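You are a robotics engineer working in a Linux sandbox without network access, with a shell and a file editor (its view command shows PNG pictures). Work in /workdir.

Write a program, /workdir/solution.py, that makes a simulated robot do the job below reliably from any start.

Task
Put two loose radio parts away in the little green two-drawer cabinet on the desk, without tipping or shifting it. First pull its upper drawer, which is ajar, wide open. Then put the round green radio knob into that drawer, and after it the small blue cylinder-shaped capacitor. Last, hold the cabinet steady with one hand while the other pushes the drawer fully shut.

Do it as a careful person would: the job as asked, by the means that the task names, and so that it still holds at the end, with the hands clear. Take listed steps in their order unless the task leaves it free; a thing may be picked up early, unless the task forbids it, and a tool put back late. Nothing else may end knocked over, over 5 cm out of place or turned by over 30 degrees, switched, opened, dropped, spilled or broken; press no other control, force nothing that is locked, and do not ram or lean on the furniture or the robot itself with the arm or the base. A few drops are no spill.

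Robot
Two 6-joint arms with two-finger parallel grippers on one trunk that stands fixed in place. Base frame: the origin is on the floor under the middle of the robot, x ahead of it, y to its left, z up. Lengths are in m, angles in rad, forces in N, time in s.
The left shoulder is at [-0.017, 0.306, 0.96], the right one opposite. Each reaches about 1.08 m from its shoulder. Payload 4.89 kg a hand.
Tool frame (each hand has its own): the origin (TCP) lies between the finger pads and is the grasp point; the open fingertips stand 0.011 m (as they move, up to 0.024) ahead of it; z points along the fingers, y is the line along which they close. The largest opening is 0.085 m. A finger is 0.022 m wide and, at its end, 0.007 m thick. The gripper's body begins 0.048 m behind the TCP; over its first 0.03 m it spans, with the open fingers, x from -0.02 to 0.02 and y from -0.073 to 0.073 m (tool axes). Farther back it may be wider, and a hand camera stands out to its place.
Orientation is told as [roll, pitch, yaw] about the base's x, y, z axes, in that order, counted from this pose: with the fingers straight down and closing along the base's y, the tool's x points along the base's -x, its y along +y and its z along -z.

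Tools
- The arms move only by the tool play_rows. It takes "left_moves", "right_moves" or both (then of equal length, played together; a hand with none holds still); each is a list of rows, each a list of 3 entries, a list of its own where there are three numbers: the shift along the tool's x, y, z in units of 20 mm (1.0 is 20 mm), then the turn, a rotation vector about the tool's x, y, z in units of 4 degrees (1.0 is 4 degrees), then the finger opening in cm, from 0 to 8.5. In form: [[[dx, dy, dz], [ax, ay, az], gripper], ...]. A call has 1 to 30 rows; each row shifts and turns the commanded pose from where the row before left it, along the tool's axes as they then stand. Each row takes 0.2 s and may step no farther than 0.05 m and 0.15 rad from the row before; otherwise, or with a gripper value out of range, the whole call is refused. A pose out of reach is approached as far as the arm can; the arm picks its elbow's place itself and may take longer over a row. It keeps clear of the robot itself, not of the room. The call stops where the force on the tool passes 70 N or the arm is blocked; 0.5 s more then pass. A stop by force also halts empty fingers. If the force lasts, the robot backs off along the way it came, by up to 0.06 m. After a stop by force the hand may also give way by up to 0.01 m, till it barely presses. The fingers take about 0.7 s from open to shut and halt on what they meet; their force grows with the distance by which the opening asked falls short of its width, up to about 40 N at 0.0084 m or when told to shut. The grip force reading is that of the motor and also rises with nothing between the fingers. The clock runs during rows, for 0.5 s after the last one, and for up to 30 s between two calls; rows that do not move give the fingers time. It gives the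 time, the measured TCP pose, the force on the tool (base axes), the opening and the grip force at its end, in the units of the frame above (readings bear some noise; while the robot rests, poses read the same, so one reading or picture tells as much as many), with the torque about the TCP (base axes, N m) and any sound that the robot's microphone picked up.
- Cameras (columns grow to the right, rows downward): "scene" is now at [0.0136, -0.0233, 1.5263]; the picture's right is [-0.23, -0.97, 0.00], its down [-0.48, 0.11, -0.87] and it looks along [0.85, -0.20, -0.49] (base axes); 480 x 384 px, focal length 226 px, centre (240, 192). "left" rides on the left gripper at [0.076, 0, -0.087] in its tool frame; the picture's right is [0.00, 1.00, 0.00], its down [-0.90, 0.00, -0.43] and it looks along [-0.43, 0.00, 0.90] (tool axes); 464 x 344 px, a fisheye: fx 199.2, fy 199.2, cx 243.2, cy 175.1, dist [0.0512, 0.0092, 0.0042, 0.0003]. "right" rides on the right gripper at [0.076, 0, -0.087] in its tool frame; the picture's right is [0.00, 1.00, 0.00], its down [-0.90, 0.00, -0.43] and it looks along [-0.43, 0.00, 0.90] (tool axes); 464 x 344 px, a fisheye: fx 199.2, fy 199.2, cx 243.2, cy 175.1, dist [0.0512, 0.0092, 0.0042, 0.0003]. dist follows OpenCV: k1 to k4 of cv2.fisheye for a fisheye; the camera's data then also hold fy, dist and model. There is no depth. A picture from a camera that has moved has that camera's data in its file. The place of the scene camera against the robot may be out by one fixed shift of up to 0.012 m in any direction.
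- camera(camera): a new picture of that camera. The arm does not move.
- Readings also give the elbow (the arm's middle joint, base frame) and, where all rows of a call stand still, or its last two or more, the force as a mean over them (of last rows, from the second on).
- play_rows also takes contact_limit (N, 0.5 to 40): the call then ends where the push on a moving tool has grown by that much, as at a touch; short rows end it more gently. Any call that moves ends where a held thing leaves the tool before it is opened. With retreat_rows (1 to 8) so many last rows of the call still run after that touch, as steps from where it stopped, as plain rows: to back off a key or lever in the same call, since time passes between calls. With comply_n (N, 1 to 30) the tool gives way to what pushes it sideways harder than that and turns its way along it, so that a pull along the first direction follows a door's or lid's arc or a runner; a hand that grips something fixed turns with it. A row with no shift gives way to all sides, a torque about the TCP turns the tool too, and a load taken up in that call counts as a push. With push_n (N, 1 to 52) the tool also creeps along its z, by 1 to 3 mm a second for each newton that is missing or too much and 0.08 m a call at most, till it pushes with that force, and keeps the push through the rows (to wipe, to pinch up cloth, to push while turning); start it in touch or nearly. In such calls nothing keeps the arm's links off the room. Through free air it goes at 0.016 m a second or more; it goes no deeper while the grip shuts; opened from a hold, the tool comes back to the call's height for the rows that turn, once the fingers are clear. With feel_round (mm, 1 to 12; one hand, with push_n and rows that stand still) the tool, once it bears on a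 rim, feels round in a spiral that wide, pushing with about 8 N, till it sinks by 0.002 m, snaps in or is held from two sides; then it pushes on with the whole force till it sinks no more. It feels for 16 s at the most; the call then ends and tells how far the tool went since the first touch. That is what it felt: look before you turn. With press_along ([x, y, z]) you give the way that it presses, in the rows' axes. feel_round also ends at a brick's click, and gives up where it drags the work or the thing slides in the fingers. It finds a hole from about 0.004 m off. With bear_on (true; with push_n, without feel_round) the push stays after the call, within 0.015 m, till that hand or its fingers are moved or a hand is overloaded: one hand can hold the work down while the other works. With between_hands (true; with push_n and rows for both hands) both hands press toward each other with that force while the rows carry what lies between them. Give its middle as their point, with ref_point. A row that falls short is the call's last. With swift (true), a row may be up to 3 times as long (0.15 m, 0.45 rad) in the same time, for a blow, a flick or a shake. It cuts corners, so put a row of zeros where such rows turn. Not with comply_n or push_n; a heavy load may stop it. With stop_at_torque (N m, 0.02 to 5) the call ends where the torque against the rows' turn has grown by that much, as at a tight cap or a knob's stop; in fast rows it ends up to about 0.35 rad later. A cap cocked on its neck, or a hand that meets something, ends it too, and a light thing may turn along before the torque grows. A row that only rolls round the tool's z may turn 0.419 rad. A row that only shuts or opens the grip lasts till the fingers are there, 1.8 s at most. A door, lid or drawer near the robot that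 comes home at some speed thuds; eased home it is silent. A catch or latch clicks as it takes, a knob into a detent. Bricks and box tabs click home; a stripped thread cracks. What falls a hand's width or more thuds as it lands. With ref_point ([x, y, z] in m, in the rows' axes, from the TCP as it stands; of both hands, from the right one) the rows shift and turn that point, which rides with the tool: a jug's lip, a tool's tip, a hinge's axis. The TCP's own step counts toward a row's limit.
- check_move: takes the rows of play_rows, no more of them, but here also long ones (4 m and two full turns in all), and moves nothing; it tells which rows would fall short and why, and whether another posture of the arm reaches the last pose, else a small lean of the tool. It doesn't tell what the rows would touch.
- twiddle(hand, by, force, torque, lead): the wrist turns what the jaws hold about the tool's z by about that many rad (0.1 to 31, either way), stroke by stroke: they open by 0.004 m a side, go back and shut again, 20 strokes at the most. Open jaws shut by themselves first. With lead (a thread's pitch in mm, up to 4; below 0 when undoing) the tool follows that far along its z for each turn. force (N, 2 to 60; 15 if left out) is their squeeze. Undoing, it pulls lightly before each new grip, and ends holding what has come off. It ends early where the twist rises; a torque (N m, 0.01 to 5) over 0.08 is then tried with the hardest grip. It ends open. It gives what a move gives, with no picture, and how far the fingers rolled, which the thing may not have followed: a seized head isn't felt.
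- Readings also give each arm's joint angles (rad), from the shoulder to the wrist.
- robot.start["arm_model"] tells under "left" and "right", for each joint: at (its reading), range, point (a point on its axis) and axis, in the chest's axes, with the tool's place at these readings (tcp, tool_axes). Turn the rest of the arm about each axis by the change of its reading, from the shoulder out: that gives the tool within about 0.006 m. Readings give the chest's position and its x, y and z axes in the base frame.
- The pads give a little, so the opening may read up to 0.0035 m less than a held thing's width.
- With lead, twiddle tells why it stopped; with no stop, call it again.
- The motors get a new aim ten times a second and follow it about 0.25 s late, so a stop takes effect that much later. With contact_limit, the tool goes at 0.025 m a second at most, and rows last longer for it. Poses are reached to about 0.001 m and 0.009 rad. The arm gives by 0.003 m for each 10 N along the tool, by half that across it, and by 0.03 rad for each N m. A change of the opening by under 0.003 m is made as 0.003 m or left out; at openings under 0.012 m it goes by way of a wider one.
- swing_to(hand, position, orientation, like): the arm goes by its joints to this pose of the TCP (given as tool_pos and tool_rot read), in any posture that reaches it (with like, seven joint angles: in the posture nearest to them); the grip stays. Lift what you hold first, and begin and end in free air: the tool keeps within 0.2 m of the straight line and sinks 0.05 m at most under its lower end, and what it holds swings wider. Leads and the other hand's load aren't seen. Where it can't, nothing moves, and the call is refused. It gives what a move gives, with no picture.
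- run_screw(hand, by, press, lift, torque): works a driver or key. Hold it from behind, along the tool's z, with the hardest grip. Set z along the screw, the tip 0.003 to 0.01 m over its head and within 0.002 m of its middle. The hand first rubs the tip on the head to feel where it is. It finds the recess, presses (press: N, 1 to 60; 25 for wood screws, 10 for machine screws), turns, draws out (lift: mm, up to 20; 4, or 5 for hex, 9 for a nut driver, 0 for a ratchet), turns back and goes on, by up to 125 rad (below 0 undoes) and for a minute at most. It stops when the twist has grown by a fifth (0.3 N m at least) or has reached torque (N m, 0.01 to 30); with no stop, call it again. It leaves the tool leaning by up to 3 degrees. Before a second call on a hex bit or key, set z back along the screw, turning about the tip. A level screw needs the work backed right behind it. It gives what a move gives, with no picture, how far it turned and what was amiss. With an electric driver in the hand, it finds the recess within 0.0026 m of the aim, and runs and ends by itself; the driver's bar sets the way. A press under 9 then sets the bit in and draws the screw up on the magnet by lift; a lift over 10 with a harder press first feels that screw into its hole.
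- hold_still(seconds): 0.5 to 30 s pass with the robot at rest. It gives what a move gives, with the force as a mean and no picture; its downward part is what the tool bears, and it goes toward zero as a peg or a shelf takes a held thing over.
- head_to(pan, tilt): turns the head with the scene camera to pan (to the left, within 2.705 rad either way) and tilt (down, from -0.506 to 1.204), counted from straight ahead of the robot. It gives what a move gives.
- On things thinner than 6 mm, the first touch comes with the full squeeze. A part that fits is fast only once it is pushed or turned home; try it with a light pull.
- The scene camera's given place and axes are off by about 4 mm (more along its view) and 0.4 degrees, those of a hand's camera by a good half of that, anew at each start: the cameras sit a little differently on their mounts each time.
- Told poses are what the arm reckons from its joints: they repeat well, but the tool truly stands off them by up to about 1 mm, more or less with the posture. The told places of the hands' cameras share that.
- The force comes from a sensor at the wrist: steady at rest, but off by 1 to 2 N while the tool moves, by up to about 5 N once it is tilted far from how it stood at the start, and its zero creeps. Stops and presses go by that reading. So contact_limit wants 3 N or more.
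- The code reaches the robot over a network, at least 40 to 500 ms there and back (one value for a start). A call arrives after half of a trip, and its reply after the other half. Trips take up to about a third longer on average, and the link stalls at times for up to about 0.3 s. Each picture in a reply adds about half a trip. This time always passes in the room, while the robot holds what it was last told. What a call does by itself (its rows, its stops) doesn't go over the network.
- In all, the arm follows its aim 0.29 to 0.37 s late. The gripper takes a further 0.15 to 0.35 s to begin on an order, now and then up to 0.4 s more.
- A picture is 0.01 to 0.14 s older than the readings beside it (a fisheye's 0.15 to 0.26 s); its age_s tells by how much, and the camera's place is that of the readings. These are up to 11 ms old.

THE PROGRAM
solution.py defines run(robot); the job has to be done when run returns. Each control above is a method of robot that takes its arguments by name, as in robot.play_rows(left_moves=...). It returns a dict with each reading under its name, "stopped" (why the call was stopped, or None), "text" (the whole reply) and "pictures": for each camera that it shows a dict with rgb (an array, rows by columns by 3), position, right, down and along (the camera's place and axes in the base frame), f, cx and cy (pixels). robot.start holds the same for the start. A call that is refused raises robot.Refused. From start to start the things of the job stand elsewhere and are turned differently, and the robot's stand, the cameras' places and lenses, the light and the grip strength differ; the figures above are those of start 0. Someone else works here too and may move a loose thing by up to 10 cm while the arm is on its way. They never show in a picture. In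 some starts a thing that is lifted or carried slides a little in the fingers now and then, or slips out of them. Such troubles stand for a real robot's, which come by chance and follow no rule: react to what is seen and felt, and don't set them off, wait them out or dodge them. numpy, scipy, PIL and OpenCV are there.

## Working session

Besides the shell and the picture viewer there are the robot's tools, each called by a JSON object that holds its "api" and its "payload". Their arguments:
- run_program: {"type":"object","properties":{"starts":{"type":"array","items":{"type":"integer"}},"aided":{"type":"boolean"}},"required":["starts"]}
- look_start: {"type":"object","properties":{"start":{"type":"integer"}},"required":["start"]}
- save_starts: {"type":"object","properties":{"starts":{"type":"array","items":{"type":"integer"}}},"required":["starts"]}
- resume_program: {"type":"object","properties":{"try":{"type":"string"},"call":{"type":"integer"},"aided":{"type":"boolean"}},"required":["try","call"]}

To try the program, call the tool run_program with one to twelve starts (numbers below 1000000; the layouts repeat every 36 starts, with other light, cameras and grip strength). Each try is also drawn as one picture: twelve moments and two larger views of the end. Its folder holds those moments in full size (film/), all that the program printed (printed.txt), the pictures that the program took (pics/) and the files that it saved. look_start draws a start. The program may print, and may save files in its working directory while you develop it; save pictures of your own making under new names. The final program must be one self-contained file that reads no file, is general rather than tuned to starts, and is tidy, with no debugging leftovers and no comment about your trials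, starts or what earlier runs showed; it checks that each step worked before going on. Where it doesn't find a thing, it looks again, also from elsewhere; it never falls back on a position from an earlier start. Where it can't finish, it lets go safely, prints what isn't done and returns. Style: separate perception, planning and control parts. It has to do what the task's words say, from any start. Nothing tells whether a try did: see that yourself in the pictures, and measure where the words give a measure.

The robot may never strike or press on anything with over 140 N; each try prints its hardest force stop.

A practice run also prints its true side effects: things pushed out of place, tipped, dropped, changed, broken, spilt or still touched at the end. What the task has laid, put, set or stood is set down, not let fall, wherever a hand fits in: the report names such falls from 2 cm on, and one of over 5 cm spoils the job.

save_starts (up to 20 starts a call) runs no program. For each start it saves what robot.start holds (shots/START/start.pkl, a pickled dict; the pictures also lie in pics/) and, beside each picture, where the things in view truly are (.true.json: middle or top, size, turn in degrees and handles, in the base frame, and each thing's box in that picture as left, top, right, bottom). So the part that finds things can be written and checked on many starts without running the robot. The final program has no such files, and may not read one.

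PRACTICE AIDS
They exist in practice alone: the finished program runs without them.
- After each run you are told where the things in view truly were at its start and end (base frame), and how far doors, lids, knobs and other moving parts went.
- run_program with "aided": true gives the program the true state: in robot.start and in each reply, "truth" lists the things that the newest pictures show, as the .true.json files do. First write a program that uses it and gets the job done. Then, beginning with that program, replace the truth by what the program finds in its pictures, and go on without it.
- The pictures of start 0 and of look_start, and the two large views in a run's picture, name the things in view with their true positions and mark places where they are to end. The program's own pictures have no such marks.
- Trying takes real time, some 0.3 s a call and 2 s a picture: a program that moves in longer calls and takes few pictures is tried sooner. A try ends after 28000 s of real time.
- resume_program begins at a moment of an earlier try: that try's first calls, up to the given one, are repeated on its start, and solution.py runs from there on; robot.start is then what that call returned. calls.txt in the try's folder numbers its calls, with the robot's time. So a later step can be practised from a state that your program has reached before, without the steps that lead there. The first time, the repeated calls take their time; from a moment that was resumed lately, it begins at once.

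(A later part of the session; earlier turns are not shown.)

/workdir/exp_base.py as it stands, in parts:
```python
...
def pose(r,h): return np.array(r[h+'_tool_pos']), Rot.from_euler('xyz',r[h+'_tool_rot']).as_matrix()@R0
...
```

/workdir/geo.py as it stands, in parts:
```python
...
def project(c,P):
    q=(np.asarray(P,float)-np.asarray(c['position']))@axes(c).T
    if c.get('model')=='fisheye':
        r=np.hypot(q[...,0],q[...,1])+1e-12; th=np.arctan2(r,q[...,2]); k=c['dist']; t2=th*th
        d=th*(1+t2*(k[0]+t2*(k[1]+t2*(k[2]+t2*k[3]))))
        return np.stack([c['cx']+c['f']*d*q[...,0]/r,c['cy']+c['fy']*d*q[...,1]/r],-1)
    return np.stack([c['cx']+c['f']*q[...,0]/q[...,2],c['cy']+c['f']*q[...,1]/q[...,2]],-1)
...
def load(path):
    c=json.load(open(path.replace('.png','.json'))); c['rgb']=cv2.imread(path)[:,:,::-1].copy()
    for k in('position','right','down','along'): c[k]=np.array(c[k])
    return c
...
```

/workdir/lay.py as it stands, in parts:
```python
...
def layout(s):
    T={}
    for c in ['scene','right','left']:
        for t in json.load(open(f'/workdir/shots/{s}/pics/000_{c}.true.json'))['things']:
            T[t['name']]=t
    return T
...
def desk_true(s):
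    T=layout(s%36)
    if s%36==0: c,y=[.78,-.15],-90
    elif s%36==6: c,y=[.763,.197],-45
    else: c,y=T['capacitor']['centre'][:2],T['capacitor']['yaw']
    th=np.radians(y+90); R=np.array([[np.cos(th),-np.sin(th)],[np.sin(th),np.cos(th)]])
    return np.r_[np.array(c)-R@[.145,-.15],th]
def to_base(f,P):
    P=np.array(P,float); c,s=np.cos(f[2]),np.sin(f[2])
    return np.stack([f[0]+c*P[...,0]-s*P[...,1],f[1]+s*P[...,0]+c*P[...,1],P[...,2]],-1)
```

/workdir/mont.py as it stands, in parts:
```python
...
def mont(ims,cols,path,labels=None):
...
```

View /workdir/v/a.png

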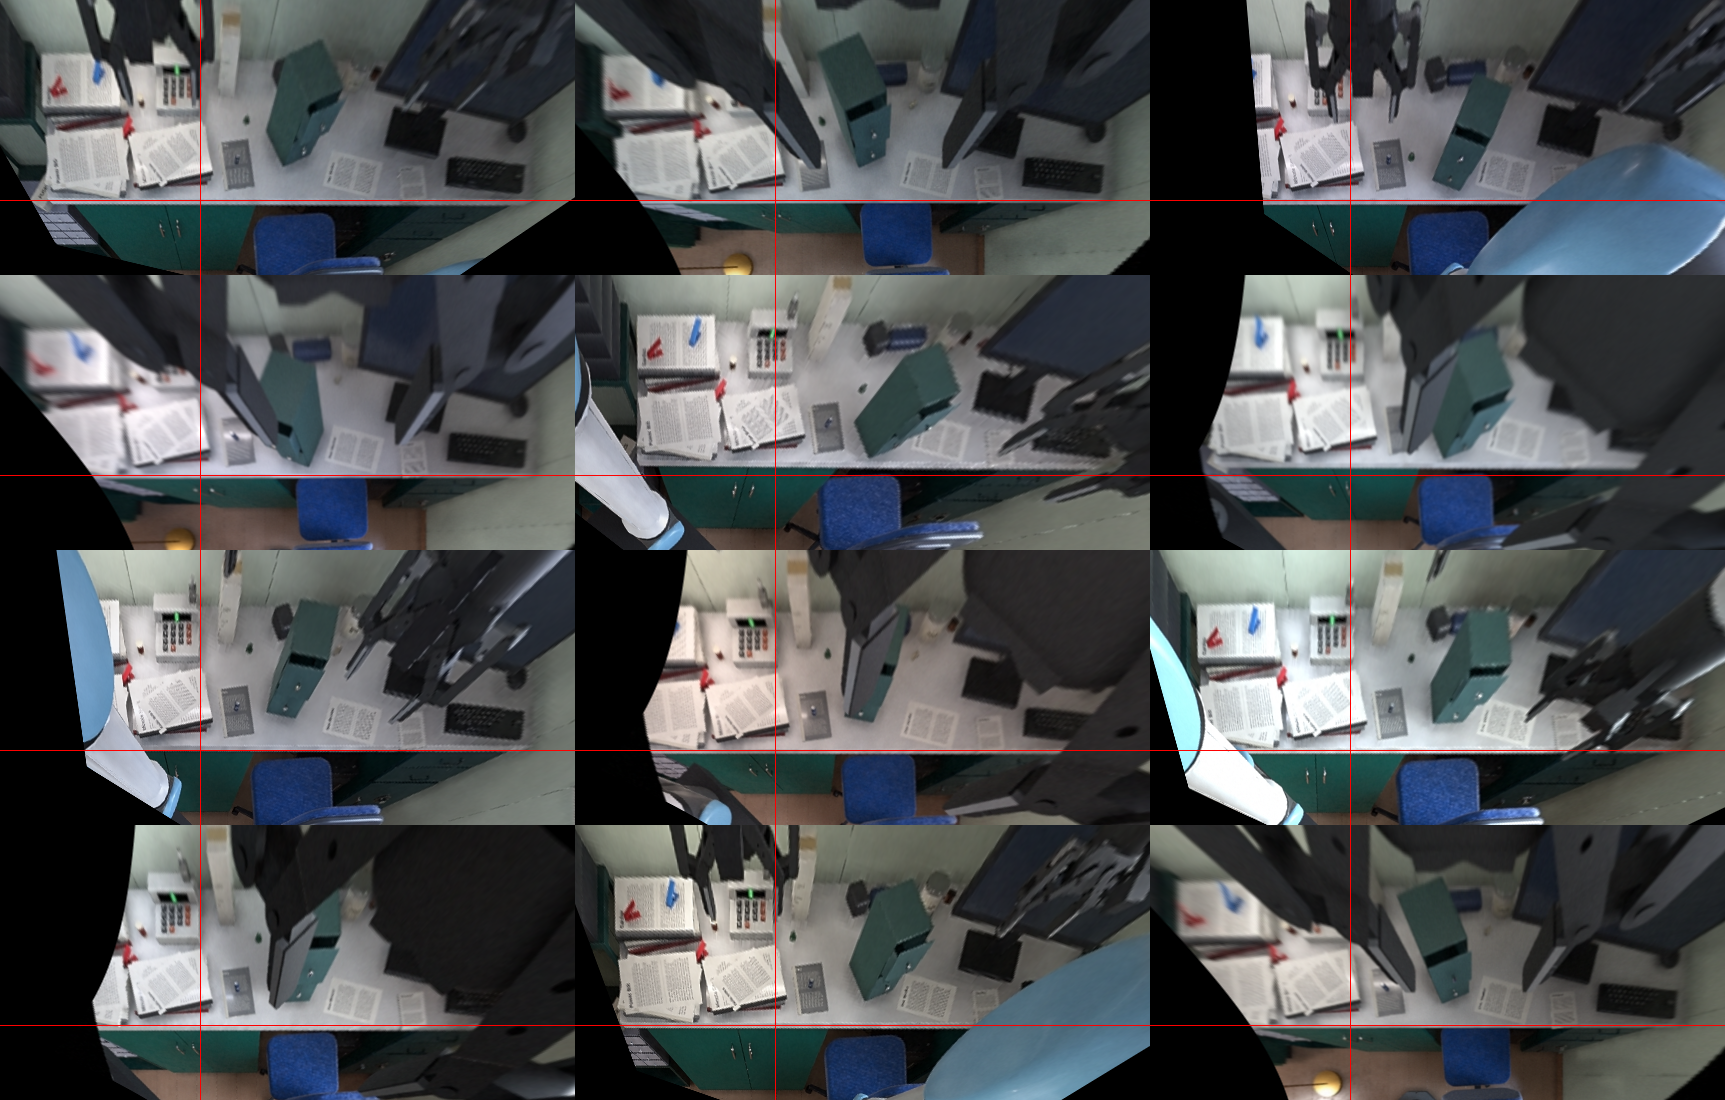

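```bash
cd /workdir; python3 - <<'E'
import pickle,numpy as np,mont
from geo import *
from lay import *
ims=[]
for xd,z0,z1,L in ((.04,.8,-.05,[(4,'scene'),(4,'left'),(23,'scene')]),(.345,1.5,.75,[(3,'scene'),(7,'scene'),(34,'scene')])):
  for s,cam in L:
    d=pickle.load(open(f'shots/{s}/start.pkl','rb')); f=desk_true(s)
    c=d['pictures'][cam]
    Z,Y=np.meshgrid(np.arange(z0,z1,-.003),np.arange(.7,-.9,-.003),indexing='ij')
    uv=project(c,to_base(f,np.stack([0*Y+xd,Y,Z],-1))).astype(np.float32)
    im=cv2.remap(c['rgb'],uv[...,0],uv[...,1],cv2.INTER_LINEAR); im=(255*(im/255.)**.6).astype(np.uint8)
    for y in np.arange(.6,-.85,-.1): im[::6,int(round((.7-y)/.003))]=(255,255,0) if abs(y)<.01 else (255,0,0)
    for z in np.arange(z0,z1,-.1): im[min(int(round((z0-z)/.003)),len(im)-1),::6]=255,0,0
    ims.append(im)
mont.mont(ims,3,'v/a.png')
E
```

```text
(no output)
```

View /workdir/v/a.png

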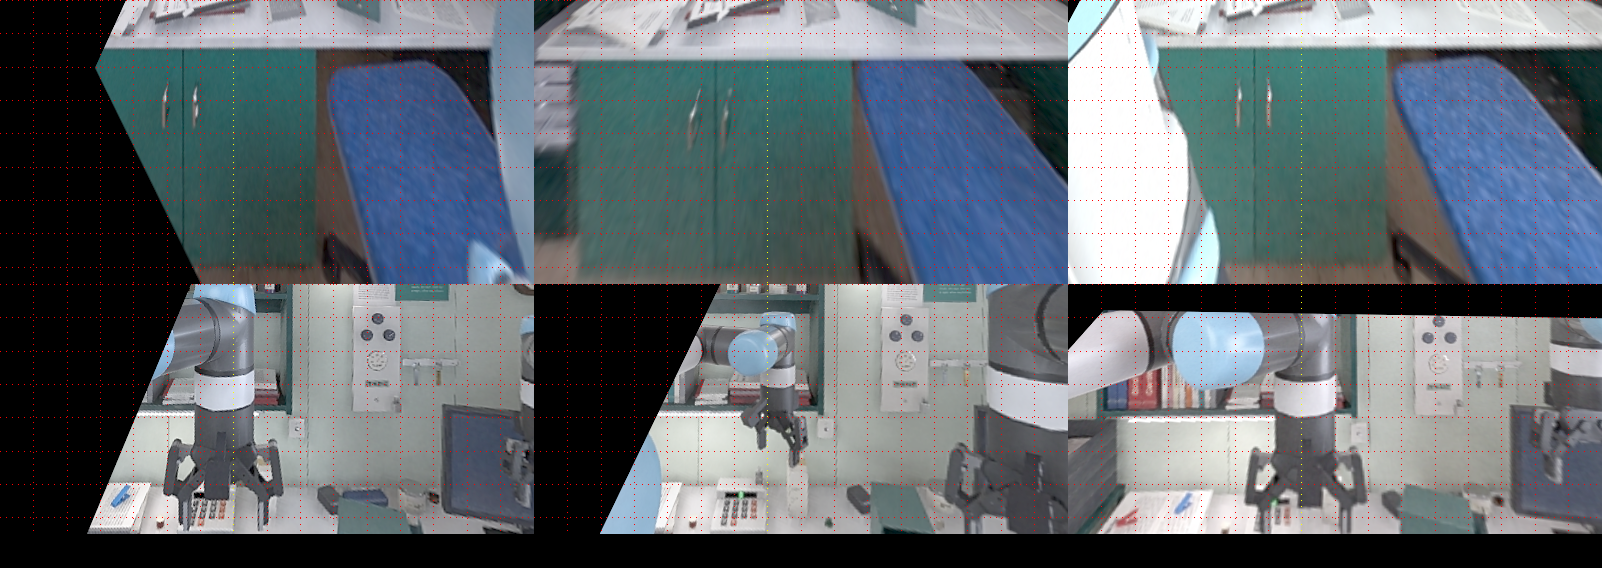

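```bash
cd /workdir; cat > src/1_base.py <<'E'
"""Put the radio knob and the capacitor away in the upper drawer of the little green cabinet.

Parts: measures, geometry, perception, planning, control, and the job that ties them together.
Lengths are in m, angles in rad, forces in N.
"""
from collections import namedtuple
from functools import lru_cache
from itertools import combinations, product

import cv2
import numpy as np
from scipy.optimize import least_squares
from scipy.spatial.transform import Rotation

# ======================================================================================
# Measures
# ======================================================================================

HANDS = ("right", "left")
OTHER = {"right": "left", "left": "right"}
UP = np.array([0.0, 0.0, 1.0])
FULLY_OPEN = 0.085
DESK_HEIGHT = 0.735

# The desk's frame is found in the pictures: x runs from the front edge to the wall, y to the
# left from the cupboard's inner end, z up from the top. Boxes are (low corner, high corner).
DESK_AREA = np.array([[0.0, -1.0], [0.55, 0.85]])
KEEP_OUT = np.array([
    [[0.520, -1.50, -0.70], [1.000, 1.500, 2.000]],    # wall with its fittings
    [[0.335, 0.072, 0.345], [0.600, 0.900, 2.000]],    # shelves
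    [[0.250, -0.50, 0.000], [0.380, -0.342, 0.420]],   # monitor, near end
    [[0.150, -0.90, 0.000], [0.350, -0.500, 0.420]],   # monitor, far end
    [[0.410, -0.50, 0.000], [0.600, -0.030, 0.050]],   # oddments along the wall
    [[0.405, 0.108, 0.000], [0.600, 0.178, 0.155]],    # carton
    [[0.320, 0.250, 0.000], [0.600, 0.900, 0.080]],    # adding machine and trays
    [[0.000, 0.225, 0.000], [0.290, 0.900, 0.022]],    # piles of paper
    [[-0.45, -0.50, -0.70], [-0.200, 0.000, 0.150]],   # back of the chair
])

# The cabinet's frame: x is the way its drawers come out, z up from the desk, origin under its middle.
HALF_LENGTH, HALF_WIDTH, CABINET_TOP = 0.080, 0.060, 0.200
FRONT_INNER, FRONT_OUTER, FRONT_HALF, FRONT_FOOT, FRONT_TOP = 0.082, 0.085, 0.0585, 0.103, 0.195
TRAY_HALF, TRAY_FLOOR, TRAY_RIM = 0.050, 0.111, 0.177
TRAVEL = 0.116

# A kind of part: its outline as stacked cylinders (radius, foot, top), the width at which it is
# gripped, and how far over its foot the fingertips take it when it stands.
Kind = namedtuple("Kind", "name cylinders grip_width tip_height")
KNOB = Kind("knob", ((0.014, 0.0, 0.005), (0.0095, 0.005, 0.017)), 0.019, 0.0055)
CAPACITOR = Kind("capacitor", ((0.009, 0.0, 0.028),), 0.018, 0.010)


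class Trouble(Exception):
    """A step did not work out."""


# ======================================================================================
# Geometry
# ======================================================================================

def unit(v):
    return v / np.linalg.norm(v, axis=-1, keepdims=True)


def dot(a, b):
    return (a * b).sum(-1)


def level(angle):
    """The horizontal unit vector of a heading."""
    return np.stack([np.cos(angle), np.sin(angle), np.zeros_like(angle)], -1)


def grid(low, high, counts):
    """Evenly spread points that fill a box."""
    return np.array(list(product(*map(np.linspace, low, high, counts))))


def box_edges(box):
    corners = np.array(list(product(*box.T)))
    return [(a, b) for a, b in combinations(corners, 2) if np.count_nonzero(a != b) == 1]


def box_distance(points, boxes):
    """Signed distance from each point to the nearest box."""
    x, y, z = np.moveaxis(points, -1, 0).astype(np.float32, order="C")
    nearest = np.full(x.shape, np.inf, np.float32)
    for low, high in np.float32(boxes):
        a, b, c = (np.maximum(lo - v, v - hi) for v, lo, hi in zip((x, y, z), low, high))
        outside = np.sqrt(np.maximum(a, 0) ** 2 + np.maximum(b, 0) ** 2 + np.maximum(c, 0) ** 2)
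        np.minimum(nearest, outside + np.minimum(np.maximum(np.maximum(a, b), c), 0), out=nearest)
    return nearest


def cast(origin, rays, boxes):
    """How far each ray goes until it meets a box (inf for none), and a number for the face it meets."""
    steps = (boxes - origin) / np.where(np.abs(rays) < 1e-9, 1e-9, rays)[:, None, None]
    enter, leave = steps.min(2), steps.max(2).min(2)
    reach = np.where((enter.max(2) < leave) & (leave > 0), enter.max(2), np.inf)
    first, each = reach.argmin(1), np.arange(len(rays))
    distance = reach[each, first]
    return distance, np.where(np.isinf(distance), -1, 3 * first + enter[each, first].argmax(1))


def search(cost, low, high, rng, count=1500, rounds=9):
    """Minimise a cost that rates many trials at once: sample widely, then ever nearer the best."""
    low, high = np.asarray(low, float), np.asarray(high, float)
    trials = rng.uniform(low, high, (count, len(low)))
    costs = cost(trials)
    for spread in np.geomspace(0.1, 0.004, rounds):
        best = np.argsort(costs)[:max(4, int(count * spread / 4))]
        parents = trials[rng.choice(best, count // 4)]
        step = rng.normal(size=parents.shape) * rng.uniform(0.2, 1.3, (len(parents), 1))
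        children = np.clip(parents + step * spread * (high - low), low, high)
        trials, costs = np.r_[trials[best], children], np.r_[costs[best], cost(children)]
    return trials[costs.argmin()], costs.min()


class Frame:
    """A frame on the desk's top, turned about the vertical."""

    def __init__(self, x, y, yaw):
        self.origin, self.yaw = np.array([x, y, DESK_HEIGHT]), yaw
        self.axes = np.stack([level(yaw), level(yaw + np.pi / 2), UP], -1)

    def to_base(self, points):
        return self.origin + np.asarray(points) @ self.axes.T

    def to_local(self, points):
        return (points - self.origin) @ self.axes


class Cabinet(Frame):
    """The cabinet's place and how far its upper drawer is out."""

    def __init__(self, x, y, yaw, slide):
        super().__init__(x, y, yaw)
        self.slide, self.outward = slide, self.axes[:, 0]
        self.state = np.array([x, y, yaw, slide])
        end = FRONT_INNER + slide
        self.body = np.array([
            [[-HALF_LENGTH, -HALF_WIDTH, 0], [HALF_LENGTH, HALF_WIDTH, CABINET_TOP]],
            [[HALF_LENGTH, -FRONT_HALF, 0.004], [FRONT_OUTER, FRONT_HALF, 0.097]]])
        self.front = np.array([[[end, -FRONT_HALF, FRONT_FOOT], [FRONT_OUTER + slide, FRONT_HALF, FRONT_TOP]]])
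        self.walls = np.array([
            [[0.07, TRAY_HALF, TRAY_FLOOR], [end, TRAY_HALF + 0.002, TRAY_RIM]],
            [[0.07, -TRAY_HALF - 0.002, TRAY_FLOOR], [end, -TRAY_HALF, TRAY_RIM]],
            [[end - 0.003, -TRAY_HALF, TRAY_FLOOR], [end, TRAY_HALF, TRAY_RIM]]])
        self.floor = np.array([[[0.07, -TRAY_HALF - 0.002, 0.107], [end, TRAY_HALF + 0.002, TRAY_FLOOR]]])
        self.handles = np.array([[[FRONT_OUTER + out, -0.007, z - 0.007], [0.104 + out, 0.007, z + 0.007]]
                                 for out, z in ((0, 0.049), (slide, 0.148))])
        self.sheets = np.r_[self.body, self.front, self.walls, self.floor]
        self.boxes = np.r_[self.sheets, self.handles]

    def slid(self, slide):
        return Cabinet(*self.state[:3], slide)

    def offset_from(self, other):
        """The most that a corner of the body or the drawer's front differs between two findings."""
        def corners(c):
            return c.to_base(grid([-HALF_LENGTH, -HALF_WIDTH, 0], [FRONT_OUTER + c.slide, HALF_WIDTH, 0], (2, 2, 1)))
        return np.linalg.norm(corners(self) - corners(other), axis=1).max()

    def holds(self, point):
        x, y, z = self.to_local(point)
        return self.slide - 0.06 < x < FRONT_INNER + self.slide and abs(y) < TRAY_HALF and TRAY_FLOOR < z < TRAY_RIM


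class Part(namedtuple("Part", "kind centre axis")):
    """A loose part: the middle of its outline and the direction from its foot to its top."""

    @property
    def radius(self):
        return self.kind.cylinders[0][0]

    @property
    def height(self):
        return self.kind.cylinders[-1][2]

    @property
    def bulk(self):
        """Radius of a ball that stands in for it."""
        return max(self.radius, self.height / 2) + 0.001

    @property
    def upright(self):
        return abs(self.axis[2]) > 0.7

    def depth(self, rise):
        """How far it reaches under its middle when its axis has this upward share."""
        return np.abs(rise) * self.height / 2 + self.radius * np.sqrt(np.clip(1 - rise ** 2, 0, 1))

    @property
    def foot(self):
        return self.centre[2] - self.depth(self.axis[2])


class Pose(namedtuple("Pose", "point axes")):
    """The tool's point and its axes (as columns); either may hold many."""

    def moved(self, shift):
        return Pose(self.point + shift, self.axes)

    def carry(self, points):
        """Points given in the tool's frame, in the base frame."""
        return self.point[..., None, :] + points @ np.swapaxes(self.axes, -1, -2)


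def orient(yaw, roll, pitch):
    """Tool axes from fingers-down: pitch leans it about the closing line, roll tips that line."""
    return Rotation.from_euler("ZXY", np.stack([yaw, roll, pitch], -1)).as_matrix() * [-1, 1, -1]


def fingertip(opening):
    """How far ahead of the tool's point the fingertips are; they swing forward as they close."""
    return np.sqrt(0.0575 ** 2 - (opening / 2 - 0.0057) ** 2) - 0.033


Gripper = namedtuple("Gripper", "centres radii side corner blade")


@lru_cache
def gripper(opening):
    """The hand as balls in the tool's frame. Marked: each ball's finger, tip corners, the fingers' ends."""
    half, tip = opening / 2, fingertip(opening)
    crank = 0.68 - 0.8 * opening / FULLY_OPEN
    inner, outer = (half + 0.0075, tip - 0.0445), (half + 0.0255, tip - 0.051)
    elbow = (0.0306 + 0.0317 * np.cos(crank), -0.083 + 0.0317 * np.sin(crank))
    bars = [((half + 0.0007, tip - 0.0007), (half + 0.0063, tip - 0.0007), 2, (-0.0103, 0.0103), 0.001),
            ((half + 0.0036, tip - 0.0036), (half + 0.0036, tip - 0.034), 6, (-0.0074, 0.0, 0.0074), 0.0037),
            ((half + 0.0080, tip - 0.0120), (half + 0.0090, tip - 0.036), 5, (0.0,), 0.0052),
            (inner, outer, 3, (-0.0075, 0.0075), 0.0065),
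            (outer, elbow, 7, (-0.0075, 0.0075), 0.0065),
            (inner, (0.0132, -0.077), 5, (-0.013, 0.013), 0.007),
            (elbow, (0.0306, -0.083), 3, (0.0,), 0.011)]
    balls = [(x, side * y, z, radius, side, bar)
             for side in (-1, 1) for bar, (start, end, count, across, radius) in enumerate(bars)
             for y, z in np.linspace(start, end, count) for x in across]
    housing = [(0, 0, -0.100, 0.040), (0, 0, -0.125, 0.042), (0.055, 0, -0.115, 0.018), (0.082, 0, -0.100, 0.022)]
    balls = np.array(balls + [(*ball, 0, len(bars)) for ball in housing])
    return Gripper(balls[:, :3], balls[:, 3], balls[:, 4], balls[:, 5] == 0, balls[:, 5] <= 2)


class Arm:
    """Kinematics of one arm, elbow up and wrist outward, with its lengths taken from the robot's model."""

    RANGE = np.array([[-1.3, -1.0, 0.0, 0.3, 0.3, -3.0], [1.7, 1.9, 2.7, 3.7, 2.85, 3.0]])

    def __init__(self, model, chest):
        points, axes = np.array(model["point"]), np.array(model["axis"])

        def apart(i, j, axis):
            return np.linalg.norm(np.cross(points[j] - points[i], axis))

        self.side, self.base = np.sign(axes[0, 2]), points[0] + chest
        self.upper, self.fore, self.neck = apart(1, 3, axes[1]), apart(3, 4, axes[1]), apart(5, 6, axes[6])
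        self.offset = abs((points[5] - points[0]) @ axes[1])
        self.tool = abs((model["tcp"] - points[5]) @ axes[6])

    def forward(self, joints):
        """The tool's pose, and the links as balls (centres, radii)."""
        pan, lift, bend, nod, turn, spin = np.moveaxis(joints, -1, 0)[..., None]
        out = level(self.side * pan[..., 0])
        inward = self.side * np.cross(UP, out)

        def leaning(angle):
            return np.sin(angle) * out + np.cos(angle) * UP

        elbow = self.base + self.upper * leaning(lift)
        wrist = elbow + self.fore * leaning(lift + bend)
        neck = leaning(lift + bend - nod + np.pi / 2)
        knuckle = wrist + self.offset * inward
        head = knuckle + self.neck * neck
        z = np.cos(turn) * inward - np.sin(turn) * leaning(lift + bend - nod)
        x = -np.cos(spin) * neck - self.side * np.sin(spin) * np.cross(z, neck)
        links = [(self.base + 0.138 * inward, elbow + 0.138 * inward, 5, 0.062), (elbow, elbow + 0.07 * inward, 2, 0.06),
                 (elbow, wrist, 10, 0.044), (wrist - 0.015 * inward, knuckle, 4, 0.044),
                 (knuckle - 0.015 * neck, head, 3, 0.044), (head - 0.02 * z, head + 0.085 * z, 4, 0.044)]
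        centres = np.stack([a + (b - a) * t for a, b, count, _ in links for t in np.linspace(0, 1, count)], -2)
        radii = np.concatenate([np.full(count, radius) for _, _, count, radius in links])
        return Pose(head + self.tool * z, np.stack([x, np.cross(z, x), z], -1)), (centres, radii)

    def inverse(self, pose):
        """The joints for a pose, and the reach that is left over (below 0: out of reach)."""
        x, z = pose.axes[..., 0], pose.axes[..., 2]
        head = pose.point - self.tool * z - self.base
        swing = np.arcsin(np.clip(self.offset / np.hypot(head[..., 0], head[..., 1]), -1, 1))
        heading = np.arctan2(head[..., 1], head[..., 0]) - self.side * swing
        out = level(heading)
        droop = np.arctan2(-dot(z, out), -z[..., 2])
        neck = np.cos(droop)[..., None] * out - np.sin(droop)[..., None] * UP
        ahead, above = dot(head - self.neck * neck, out), (head - self.neck * neck)[..., 2]
        span = np.hypot(ahead, above)
        bend = np.arccos(np.clip((span ** 2 - self.upper ** 2 - self.fore ** 2) / (2 * self.upper * self.fore), -1, 1))
        lift = np.arctan2(ahead, above) - np.arctan2(self.fore * np.sin(bend), self.upper + self.fore * np.cos(bend))
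        turn = np.arccos(np.clip(dot(z, self.side * np.cross(UP, out)), -1, 1))
        spin = np.arctan2(-self.side * dot(x, np.cross(z, neck)), -dot(x, neck))
        joints = np.stack([self.side * heading, lift, bend, lift + bend - droop, turn, spin], -1)
        return joints, self.upper + self.fore - span

    def balls(self, joints, opening):
        """Links and hand together as (centres, radii)."""
        pose, (centres, radii) = self.forward(joints)
        hand = gripper(opening)
        return np.concatenate([centres, pose.carry(hand.centres)], -2), np.r_[radii, hand.radii]


E
cat > src/2_perception.py <<'E'
# ======================================================================================
# Perception
# ======================================================================================

def ramp(value, start, end):
    """0 up to start, 1 from end on."""
    return np.clip((value - start) / (end - start), 0, 1)


class View:
    """One picture with its camera, its colour classes, and the robot's own parts that may hide things."""

    def __init__(self, picture, balls, shift=0.0):
        self.origin = np.array(picture["position"], float) + shift
        self.axes = np.array([picture["right"], picture["down"], picture["along"]], float)
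        self.focal = np.array([picture["f"], picture.get("fy", picture["f"])])
        self.middle = np.array([picture["cx"], picture["cy"]])
        self.lens = np.r_[picture["dist"][::-1], 1.0] if picture.get("model") == "fisheye" else None
        self.rgb = cv2.GaussianBlur(np.float32(picture["rgb"]), (0, 0), 0.7)
        apart = np.linalg.norm(balls[0] - self.origin, axis=1) > balls[1] + 0.025
        self.balls = balls[0][apart], balls[1][apart]

        # Colours are taken against the brightest pixels, which are desk and paper.
        logs = np.log(self.rgb + 8)
        darkest = self.rgb.min(2)
        usable = self.rgb.max(2) < 250
        logs -= np.median(logs[usable & (darkest >= np.percentile(darkest[usable], 88))], axis=0)
        self.light = logs[..., 1]
        green, blue = logs[..., 1] - logs[..., 0], logs[..., 2] - logs[..., 1]
        self.pale = ramp(self.light, -0.95, -0.65) * ramp(np.hypot(green, blue), 0.2, 0.12)
        self.green = ramp(green, 0.25, 0.4) * ramp(blue, 0.15, 0.05)
        self.teal = ramp(green, 0.1, 0.2) * ramp(blue, 0.22, 0.12) * ramp(self.light, -0.25, -0.45)
        self.tints = {KNOB: ramp(green, 0.1, 0.3) * ramp(green - 2 * blue, 0.3, 0.65) * ramp(blue, -0.03, -0.13),
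                      CAPACITOR: ramp(blue, 0.08, 0.3) * ramp(green + blue, 0.1, 0.35)}

    def project(self, points):
        seen = (points - self.origin) @ self.axes.T
        if self.lens is None:
            return self.middle + self.focal * seen[..., :2] / np.maximum(seen[..., 2:], 1e-3)
        off = np.hypot(seen[..., 0], seen[..., 1]) + 1e-12
        angle = np.arctan2(off, seen[..., 2])
        return self.middle + self.focal * seen[..., :2] * (angle * np.polyval(self.lens, angle ** 2) / off)[..., None]

    def rays(self, pixels):
        flat = (pixels - self.middle) / self.focal
        off = np.linalg.norm(flat, axis=-1, keepdims=True) + 1e-12
        angle = np.arctan(off)
        if self.lens is not None:
            for _ in range(10):
                angle = off / np.polyval(self.lens, angle ** 2)
        return np.concatenate([np.sin(angle) * flat / off, np.cos(angle)], -1) @ self.axes

    def inside(self, pixels, border=2):
        within = ((pixels >= border) & (pixels < np.array(self.rgb.shape[1::-1]) - 1 - border)).all(-1)
        if self.lens is None:
            return within
        return within & (np.linalg.norm((pixels - self.middle) / self.focal, axis=-1) < 1.12)

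    def read(self, image, pixels):
        """The image's values at a table of pixels."""
        return cv2.remap(image, np.float32(pixels), None, cv2.INTER_LINEAR, borderMode=cv2.BORDER_CONSTANT)

    def hidden(self, points, margin=0.003):
        """Which points lie behind the robot's own parts."""
        distance = np.linalg.norm(points - self.origin, axis=-1, keepdims=True)
        centres, radii = self.balls[0] - self.origin, self.balls[1]
        along = (points - self.origin) / distance @ centres.T
        crossing = dot(centres, centres) - along ** 2 < (radii + margin) ** 2
        return (crossing & (along > 0) & (along < distance + radii)).any(-1)

    def free(self, image):
        """The image with zeros wherever the robot or the lens's rim is."""
        rows, columns = image.shape
        pixels = np.stack(np.meshgrid(np.arange(1.5, columns, 4), np.arange(1.5, rows, 4)), -1)
        usable = self.inside(pixels, 0) & ~self.hidden(self.origin + 2 * self.rays(pixels), 0.002)
        return image * cv2.resize(np.float32(usable), (columns, rows))

    def edge_offsets(self, pixels, normals, reach):
        """For each pixel, how far along its normal the nearest clear colour step lies, and its strength."""
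        steps = np.arange(-reach - 1, reach + 1.1, 0.5)
        line, along = pixels[:, None] + steps[:, None] * normals[:, None], normals[:, None, ::-1] * [1, -1]
        profile = np.mean([self.read(self.rgb, line + k * along) for k in (-1.5, 0, 1.5)], axis=0)
        slope = np.linalg.norm(profile[:, 2:] - profile[:, :-2], axis=2)
        before, here, after, steps = slope[:, :-2], slope[:, 1:-1], slope[:, 2:], steps[2:-2]
        worth = np.sqrt(here) * np.exp(-(steps / reach) ** 2) * ((here >= before) & (here > after))
        each, peak = np.arange(len(pixels)), worth.argmax(1)
        before, here, after = before[each, peak], here[each, peak], after[each, peak]
        nudge = 0.25 * (before - after) / np.minimum(before - 2 * here + after, -1e-6)
        return steps[peak] + np.clip(nudge, -0.25, 0.25), here * (worth[each, peak] > 0)


def edge_points(edges, spacing):
    """Points along edges, clear of their ends, and the edges' directions there."""
    rows = [np.r_[a + (b - a) * t, unit(b - a)] for a, b in edges
            for t in np.linspace(0, 1, int(np.linalg.norm(b - a) / spacing) + 2)[1:-1]]
    return np.array(rows)[:, :3], np.array(rows)[:, 3:]


def image_normals(view, points, directions):
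    pixels = view.project(points)
    return pixels, unit(view.project(points + 0.001 * directions) - pixels)[:, ::-1] * [1, -1]


def camera_shift(view, pose, opening):
    """Where a hand's camera truly sits against its told place (tool axes), from the pads' lit flanks."""
    half, tip = opening / 2, fingertip(opening)
    flanks = [np.array([[0.011, side * half, tip - 0.0375], [0.011, side * (half + 0.0065), tip]]) for side in (-1, 1)]
    points, directions = edge_points({(tuple(a), tuple(b)): (a, b) for f in flanks for a, b in box_edges(f)}.values(), 0.002)
    shift = np.zeros(3)
    for reach in (6, 4, 2.5):
        pixels, normals = image_normals(view, pose.carry(points - shift), directions @ pose.axes.T)
        offsets, strength = view.edge_offsets(pixels, normals, reach)
        found, weight = pixels + offsets[:, None] * normals, ramp(strength, 1, 6)

        def misfit(trial):
            return np.r_[weight * dot(view.project(pose.carry(points - trial)) - found, normals), trial / 0.002]

        shift = least_squares(misfit, shift, loss="soft_l1", f_scale=0.4, x_scale=0.001).x
    return shift if np.linalg.norm(shift) < 0.008 else np.zeros(3)


def find_desk(views, rng):
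    """The desk's frame from its pale top and the green cupboard under it, or None."""
    patches = [("pale", 1.0, grid([0.01, -0.8, 0], [0.45, 0.7, 0], (4, 8, 1))),
               ("pale", 1.0, grid([0.003, -0.9, 0], [0.025, 0.7, 0], (3, 16, 1))),
               ("pale", -1.0, grid([-0.03, -0.9, -0.03], [-0.005, 0.7, -0.03], (3, 16, 1))),
               ("green", 0.7, grid([0.04, 0.05, -0.6], [0.04, 0.75, -0.15], (1, 6, 4))),
               ("green", 0.5, grid([0.04, 0.004, -0.6], [0.04, 0.04, -0.15], (1, 4, 5))),
               ("green", -0.5, grid([0.04, -0.04, -0.6], [0.04, -0.004, -0.15], (1, 4, 5)))]
    images = [{name: view.free(getattr(view, name)) for name in ("pale", "green")} for view in views]

    def cost(trials):
        yaw, ahead, aside = trials.T[..., None]
        total = 0
        for name, weight, patch in patches:
            points = (level(yaw) * (ahead + patch[:, 0])[..., None] + (DESK_HEIGHT + patch[:, 2:]) * UP
                      + level(yaw + np.pi / 2) * (aside + patch[:, 1])[..., None])
            total -= weight * np.mean([v.read(i[name], v.project(points)).mean(1) for v, i in zip(views, images)], 0)
        return total

    (yaw, ahead, aside), best = search(cost, [-1.6, 0.25, -1.2], [1.6, 1.1, 0.8], rng, 4000, 12)
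    origin = ahead * level(yaw) + aside * level(yaw + np.pi / 2)
    return Frame(*origin[:2], yaw) if best < -1.0 else None


def spot_cabinet(views, desk):
    """A rough middle of the cabinet: where a body of its size is teal in all views. None if nowhere."""
    places = desk.to_base(grid([0.04, DESK_AREA[0, 1], 0], [0.5, DESK_AREA[1, 1], 0], (32, 124, 1)))
    points = places[:, None] + grid([-0.045, -0.045, 0.02], [0.045, 0.045, 0.19], (3, 3, 4))
    teal, seen = 0, 0
    for view in views:
        pixels = view.project(points)
        teal += view.read(view.free(view.teal), pixels).mean(1)
        seen += view.read(view.free(np.ones_like(view.teal)), pixels).mean(1)
    share = teal / (seen + 0.5)
    return places[share > 0.9 * share.max()].mean(0) if share.max() > 0.4 else None


def outline_cabinet(view, near, rng):
    """Guesses at the cabinet's pose from above: both ways round of the outline that best covers its colour."""
    size, step = 200, 0.003
    plane = near + (grid([0, 0, 0], [size - 1, size - 1, 0], (size, size, 1)) - [size / 2, size / 2, 0]) * step
    pixels = view.project(plane + CABINET_TOP * UP).reshape(size, size, 2).transpose(1, 0, 2)
    vote = view.read(view.free(2 * np.maximum(view.teal, 0.6 * ramp(view.light, -1.5, -1.9)) - 1), pixels)
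    corners = grid([-HALF_LENGTH - 0.015, -HALF_WIDTH, 0], [HALF_LENGTH + 0.015, HALF_WIDTH, CABINET_TOP], (2, 2, 2))
    corners[::2, 0] *= 0.85

    def cost(trials):
        totals = []
        for trial in trials:
            rays = Frame(*trial).to_base(corners) - view.origin
            flat = view.origin + rays * (DESK_HEIGHT + CABINET_TOP - view.origin[2]) / rays[:, 2:] - near
            mask = np.zeros((size, size), np.uint8)
            cv2.fillConvexPoly(mask, cv2.convexHull(np.int32((flat[:, :2] / step + size / 2) * 8)), 1, shift=3)
            totals.append(-cv2.mean(vote, mask)[0] * cv2.countNonZero(mask))
        return np.array(totals)

    (x, y, yaw), _ = search(cost, [*near[:2] - 0.15, -1.8], [*near[:2] + 0.15, 1.8], rng, 2000)
    return [Cabinet(*([x, y] - 0.015 * level(way)[:2]), way, slide)
            for way in (yaw, yaw + np.pi) for slide in (0.025, 0.05)]


def fit_cabinet(view, guess, reaches=(8, 5, 3, 2)):
    """Draw the cabinet's edges onto those of the picture. Gives the cabinet and the share of edges that agree."""
    cabinet, agreement = guess, 0.0
    for reach in reaches:
        edges = [[edge for box in boxes for edge in box_edges(box)]
                 for boxes in (cabinet.body, np.r_[cabinet.front, cabinet.walls[:2]])]
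        (fixed, along_fixed), (sliding, along_sliding) = (edge_points(e, 0.005) for e in edges)
        slides = np.r_[np.zeros(len(fixed)), np.ones(len(sliding))]
        local = np.r_[fixed, sliding]
        points, eye = cabinet.to_base(local), cabinet.to_local(view.origin)
        pixels, normals = image_normals(view, points, np.r_[along_fixed, along_sliding] @ cabinet.axes.T)
        depth, _ = cast(eye, unit(local - eye), cabinet.boxes)
        faces = [cast(eye, view.rays(pixels + side * normals) @ cabinet.axes, cabinet.sheets)[1] for side in (-1.2, 1.2)]
        outline = (faces[0] < 0) != (faces[1] < 0)
        use = ((depth > np.linalg.norm(local - eye, axis=1) - 0.001) & (faces[0] != faces[1])
               & view.inside(pixels, 4) & ~view.hidden(points, 0.004))
        if use.sum() < 25:
            return guess, 0.0
        local, slides, pixels, normals, outline = local[use], slides[use], pixels[use], normals[use], outline[use]
        offsets, strength = view.edge_offsets(pixels, normals, reach)
        found, weight = pixels + offsets[:, None] * normals, ramp(strength, 1.5, 12) * np.where(outline, 1.0, 0.7)
        local[:, 0] -= slides * cabinet.slide

        def gaps(state):
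            points = Frame(*state[:3]).to_base(local + np.outer(slides * state[3], [1, 0, 0]))
            return dot(view.project(points) - found, normals)

        def misfit(state):
            return np.r_[weight * gaps(state), (state - guess.state) / [0.01, 0.01, 0.1, 0.01]]

        state = least_squares(misfit, cabinet.state, loss="cauchy", f_scale=reach / 4, x_scale=[1, 1, 10, 1]).x
        cabinet = Cabinet(*state[:3], np.clip(state[3], -0.002, TRAVEL + 0.002))
        agreement = np.average((np.abs(gaps(state)) < 1.2) & (strength > 2.5), weights=np.where(outline, 1.0, 0.4))
    return cabinet, agreement


def part_cover(kind, origin, rays, centres, axes):
    """Which rays meet the coloured faces of a part, for each of many centres and axes."""
    height = kind.cylinders[-1][2]
    eye = origin - centres
    eye_along, ray_along = dot(eye, axes)[:, None], axes @ rays.T
    ray_along = np.where(np.abs(ray_along) < 1e-6, 1e-6, ray_along)
    a, b = 1.000001 - ray_along ** 2, eye @ rays.T - eye_along * ray_along
    cover = False
    for radius, foot, top in kind.cylinders:
        square = b ** 2 - a * (dot(eye, eye)[:, None] - eye_along ** 2 - radius ** 2)
        root = np.sqrt(np.maximum(square, 0))
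        ends = [(end - height / 2 - eye_along) / ray_along for end in (foot, top)]
        enter, leave = np.maximum((-b - root) / a, np.minimum(*ends)), np.minimum((root - b) / a, np.maximum(*ends))
        hit = (square > 0) & (enter < leave)
        if kind is CAPACITOR:  # its top is bare metal inside a thin rim
            off = a * enter ** 2 + 2 * b * enter + dot(eye, eye)[:, None] - eye_along ** 2
            hit &= (off > (0.85 * radius) ** 2) | (ray_along > 0)
        cover |= hit
    return cover


def spot_parts(view, kind, desk, cabinet):
    """Blobs of the part's colour and size on the desk or the cabinet, as (likeness, place), best first."""
    tint = view.free(view.tints[kind])
    count, labels, stats, middles = cv2.connectedComponentsWithStats(
        cv2.morphologyEx(np.uint8(tint > 0.4), cv2.MORPH_CLOSE, np.ones((3, 3), np.uint8)))
    half = kind.cylinders[-1][2] / 2
    spots = []
    for label in range(1, count):
        ray = view.rays(middles[label])
        if stats[label, cv2.CC_STAT_AREA] < 4 or ray[2] > -0.3:
            continue
        eye, local = cabinet.to_local(view.origin), ray @ cabinet.axes
        depth, face = cast(eye, local[None], cabinet.sheets)
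        support = 0.0
        if face[0] >= 0:
            support = eye[2] + depth[0] * local[2]
            support = CABINET_TOP if support > CABINET_TOP - 1e-4 else TRAY_FLOOR
        distance = (DESK_HEIGHT + support + half - view.origin[2]) / ray[2]
        place = view.origin + distance * ray
        flat = desk.to_local(place)[:2]
        if support == TRAY_FLOOR and not cabinet.holds(place):
            support, distance = 0.0, (DESK_HEIGHT + half - view.origin[2]) / ray[2]
            place = view.origin + distance * ray
            flat = desk.to_local(place)[:2]
        if not support and not ((flat > DESK_AREA[0]) & (flat < DESK_AREA[1])).all():
            continue
        blob = labels == label
        scale = distance / view.focal[0]
        area = tint[blob].sum() * scale ** 2
        length = max(cv2.minAreaRect(cv2.findNonZero(np.uint8(blob)))[1]) * scale
        likeness = ramp(area, 0.0, 3e-4) * ramp(area, 1.4e-3, 8e-4) * ramp(length, 0.055, 0.038)
        if likeness > 0.1:
            spots.append((likeness, place))
    return sorted(spots, key=lambda spot: -spot[0])


def fit_part(views, kind, near, rng):
    """The pose that best covers the part's colour in close views. Gives the part and its overlap (0 to 1)."""
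    patches = []
    for view in views:
        span = 0.032 * view.focal[0] / np.linalg.norm(near - view.origin)
        pixels = view.project(near) + grid([-span, -span], [span, span], (40, 40))
        rays = view.rays(pixels)
        use = view.inside(pixels) & ~view.hidden(view.origin + rays * np.linalg.norm(near - view.origin), 0.0)
        patches.append((view.origin, np.float32(rays[use]), view.read(view.tints[kind], pixels[None])[0][use]))
    model = Part(kind, near, UP)
    support = near[2] - model.height / 2

    def parts(trials, rise):
        axes = level(trials[:, 3]) * np.sqrt(1 - rise ** 2) + rise * UP
        return np.c_[trials[:, :2], support + trials[:, 2] + model.depth(rise)], axes

    def overlap(trials, rise):
        shares = []
        for origin, rays, tint in patches:
            cover = part_cover(kind, np.float32(origin), rays, *map(np.float32, parts(trials, rise)))
            both = cover @ tint
            shares.append(both / (cover.sum(1) + tint.sum() - both + 1))
        return np.mean(shares, 0)

    lift = (-0.008, 0.03) if len(views) > 1 else (0.0, 0.0)
    fits = []
    for rise, bias in ((1.0, 0.04), (0.0, 0.0)):
        trial, cost = search(lambda t: np.abs(t[:, 2]) - overlap(t, rise), [*near[:2] - 0.015, lift[0], -np.pi],
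                             [*near[:2] + 0.015, lift[1], np.pi], rng, 400, 7)
        centres, axes = parts(trial[None], rise)
        fits.append((bias - cost, Part(kind, centres[0], axes[0]), overlap(trial[None], rise)[0]))
    return max(fits, key=lambda fit: fit[0])[1:]


E
cat > dev.py <<'E'
import glob,pickle,types,sys
import numpy as np
def load():
    src=''.join(open(f).read() for f in sorted(glob.glob('/workdir/src/[0-9]_*.py')))
    open('/workdir/built.py','w').write(src)
    import importlib, built; return importlib.reload(built)
np.set_printoptions(precision=4,suppress=True,linewidth=200)
def start(s): return pickle.load(open(f'/workdir/shots/{s}/start.pkl','rb'))
def rd_pose(S,r,h): return S.Pose(np.array(r[h+'_tool_pos']), S.Rotation.from_euler('xyz',r[h+'_tool_rot']).as_matrix()*[-1,1,-1])
def rd_balls(S,arms,r):
    b=[arms[h].balls(np.delete(r[h+'_joint angles'],2),round(min(r[h+'_width'],.085),3)) for h in arms]
    return np.r_[b[0][0],b[1][0]],np.r_[b[0][1],b[1][1]]
def mk_arms(S,d): return {h:S.Arm(d['arm_model'][h],np.array(d['chest position'])) for h in('right','left')}
def true_cab(S,T):
    t=T['card file']; d=T['upper card file drawer']
    h=np.array(d['handles'][0]); c=np.array(t['centre']); y1=np.arctan2(*(h-c)[1::-1]); y2=np.radians(t['yaw']-90)
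    y=np.angle(np.exp(1j*y1)+np.exp(1j*y2))
    return S.Cabinet(c[0],c[1],y,d['now'])
E
cat > t_start.py <<'E'
from dev import *
import lay,time
S=load(); rng=np.random.default_rng(0); sh=[]
for s in range(36):
    d=start(s); arms=mk_arms(S,d); B=rd_balls(S,arms,d); t=time.time()
    V={c:S.View(p,B) for c,p in d['pictures'].items()}
    sf=[S.camera_shift(V[h],rd_pose(S,d,h),d[h+'_width']) for h in arms]; sh+=sf
    desk=S.find_desk(list(V.values()),rng); f=lay.desk_true(s); o=lay.to_base(f,[0,-.253,.735])
    if desk is None: print(s,'no desk'); continue
    c=S.spot_cabinet(list(V.values()),desk); T=lay.layout(s)
    print(s,desk.to_local(o)[:2],'%.2f'%np.degrees(desk.yaw-f[2]),'cab',None if c is None else (c-T['card file']['centre'])[:2],sf[0]*1e3,sf[1]*1e3,'%.1f'%(time.time()-t))
print(np.mean(sh,0),np.std(sh,0))
E
python3 t_start.py
```

```text
0 [ 0.0024 -0.0169] -0.19 cab [ 0.016 -0.003] [ 1.5277  1.2684 -1.7327] [-0.4749  0.2327  1.5894] 1.1
1 [-0.0006 -0.0113] 0.22 cab [0.015  0.0024] [ 0.5029 -1.0685  1.7529] [ 3.1813 -0.1854 -4.3695] 0.9
2 [ 0.0048 -0.004 ] 0.20 cab [ 0.0049 -0.0096] [-0.091   1.5214 -1.0484] [-2.4139  0.9724  3.3048] 0.9
3 [-0.0021  0.0079] -0.23 cab [ 0.0032 -0.0141] [0.4658 0.1777 1.8462] [-1.8367 -0.9744  1.0822] 0.9
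4 [-0.002  -0.0069] -0.02 cab [-0.0004 -0.0056] [-1.5091 -1.206   2.0296] [-1.2745  0.0272  1.3319] 0.8
5 [ 0.0024 -0.0091] 0.14 cab [0.0182 0.0046] [1.1491 0.3054 1.5635] [ 1.3747 -1.4424 -4.4217] 0.9
6 [-0.0474  0.0415] -0.25 cab [ 0.0003 -0.0055] [ 1.0603 -0.2244 -1.5537] [ 1.8413  0.6913 -0.9843] 0.9
7 [-0.002  -0.0098] -0.22 cab [0.0192 0.007 ] [ 0.6886 -1.255   0.1796] [-2.9415 -0.4796  2.8129] 0.9
8 [ 0.0017 -0.0167] 0.04 cab [0.0025 0.0048] [-2.7478 -0.5775  1.1383] [ 0.4003 -1.8653 -1.3341] 0.9
9 [ 0.0031 -0.0095] 0.20 cab [ 0.0102 -0.0051] [-3.3724  0.0551  1.3756] [ 2.416  -0.3456 -1.5872] 0.9
10 [ 0.0043 -0.0051] 0.09 cab [0.0128 0.0049] [-1.3902  0.6517 -0.4706] [-2.2996 -0.2226  0.2896] 0.9
11 [ 0.0022 -0.0009] 0.04 cab [ 0.0121 -0.0142] [ 0.5716  1.4195 -3.1599] [-0.002   0.9748  0.6811] 0.8
12 [ 0.001  -0.0113] -0.12 cab [-0.0106  0.0101] [1.0301 1.4718 0.1763] [ 0.3708 -1.5089 -0.6231] 0.9
13 [-0.0024 -0.0042] 0.17 cab [0.0263 0.0003] [ 1.4527 -0.9066  0.3355] [-1.0539  0.8845 -0.2539] 0.9
14 [ 0.0002 -0.0052] -0.56 cab [ 0.0042 -0.0191] [-1.5942 -0.9455  2.3775] [-3.2699 -0.9743  3.5805] 0.9
15 [-0.0008 -0.0114] -0.03 cab [0.0199 0.0004] [-1.7868  1.1399  1.4365] [-0.7956 -0.3061 -0.4306] 1.0
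16 [-0.0033 -0.0006] -0.19 cab [ 0.0214 -0.0119] [-1.6178 -0.7372  1.9937] [ 0.5517  1.297  -1.6631] 0.9
17 [ 0.0013 -0.0095] 0.27 cab [ 0.0002 -0.006 ] [ 0.5958  0.8412 -1.1603] [-0.6913 -2.3993  1.543 ] 0.9
18 [-0.0029 -0.0085] -0.02 cab [-0.0047  0.0062] [-1.6844  0.5573  1.2035] [ 1.6032  1.1846 -0.877 ] 0.9
19 [ 0.0046 -0.0139] 0.42 cab [ 0.0058 -0.0089] [ 1.0687 -2.0331 -3.2113] [-1.3994 -0.3178  1.8243] 0.9
20 [ 0.0043 -0.0167] 0.26 cab [0.0119 0.001 ] [0.7301 1.6708 0.2958] [ 0.003  -0.4457  0.7879] 0.9
21 [ 0.0057 -0.0177] -0.24 cab [0.0046 0.0072] [-0.0596 -1.1455 -1.7438] [-2.4371 -0.9575  0.1068] 0.9
22 [ 0.0012 -0.005 ] 0.21 cab [ 0.0175 -0.003 ] [-0.2165  1.2375  2.3158] [-3.0564 -1.0079  3.843 ] 0.9
23 [ 0.003  -0.0109] 0.22 cab [ 0.0128 -0.0018] [-1.8754  0.3495  2.8166] [-2.7272 -0.0119  5.1639] 0.9
24 [ 0.0029 -0.0015] -0.07 cab [ 0.0203 -0.0093] [ 0.2694 -0.0735 -0.0991] [-0.921   2.2364  1.6817] 0.9
25 [ 0.0057 -0.02  ] -0.18 cab [ 0.0011 -0.0057] [ 0.5564  1.3061 -2.3311] [ 0.0084 -2.0334  0.9425] 0.9
26 [ 0.0007 -0.014 ] -0.24 cab [ 0.0139 -0.0001] [-1.5092  1.4557  1.8145] [ 0.8378 -1.8895  1.3642] 0.8
27 [ 0.0004 -0.0025] 0.12 cab [ 0.0016 -0.0034] [ 0.0171  0.3435 -2.4707] [0.0897 2.0306 2.3003] 0.9
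28 [ 0.0048 -0.0088] -0.14 cab [-0.0152 -0.0004] [-0.9224 -1.5043  1.3371] [-2.4465  1.1313  4.1744] 0.8
29 [-0.0034 -0.0146] -0.01 cab [0.0172 0.0026] [-0.4547  2.0793  2.8721] [-2.4129 -0.7873  1.6991] 0.8
30 [-0.     -0.0041] 0.20 cab [ 0.0182 -0.0116] [-0.3993  1.478   2.0251] [-0.7449  0.4171  2.153 ] 0.9
31 [ 0.0006 -0.0079] 0.12 cab [0.0037 0.0002] [-0.9863 -2.4168  0.2165] [-2.6039 -0.0036  3.7806] 0.9
32 [ 0.001 -0.009] -0.14 cab [-0.0039  0.0049] [-2.3101  0.342   1.0987] [ 2.1687 -0.2768 -2.8765] 0.9
33 [ 0.0076 -0.    ] -0.26 cab [ 0.0077 -0.0029] [-2.8747 -0.699   3.2752] [ 1.6164 -1.1507 -4.2928] 0.9
34 [ 0.0023 -0.0094] 0.63 cab [ 0.0019 -0.0018] [-3.0767  0.8016  1.7866] [-1.0053  1.5972 -0.3936] 0.9
35 [ 0.0003 -0.0087] -0.26 cab [0.0203 0.0025] [-1.6627 -0.1774  3.6893] [ 0.4033  0.3437 -1.336 ] 0.9
[-0.0006 -0.      0.0006] [0.0016 0.0011 0.0021]
```

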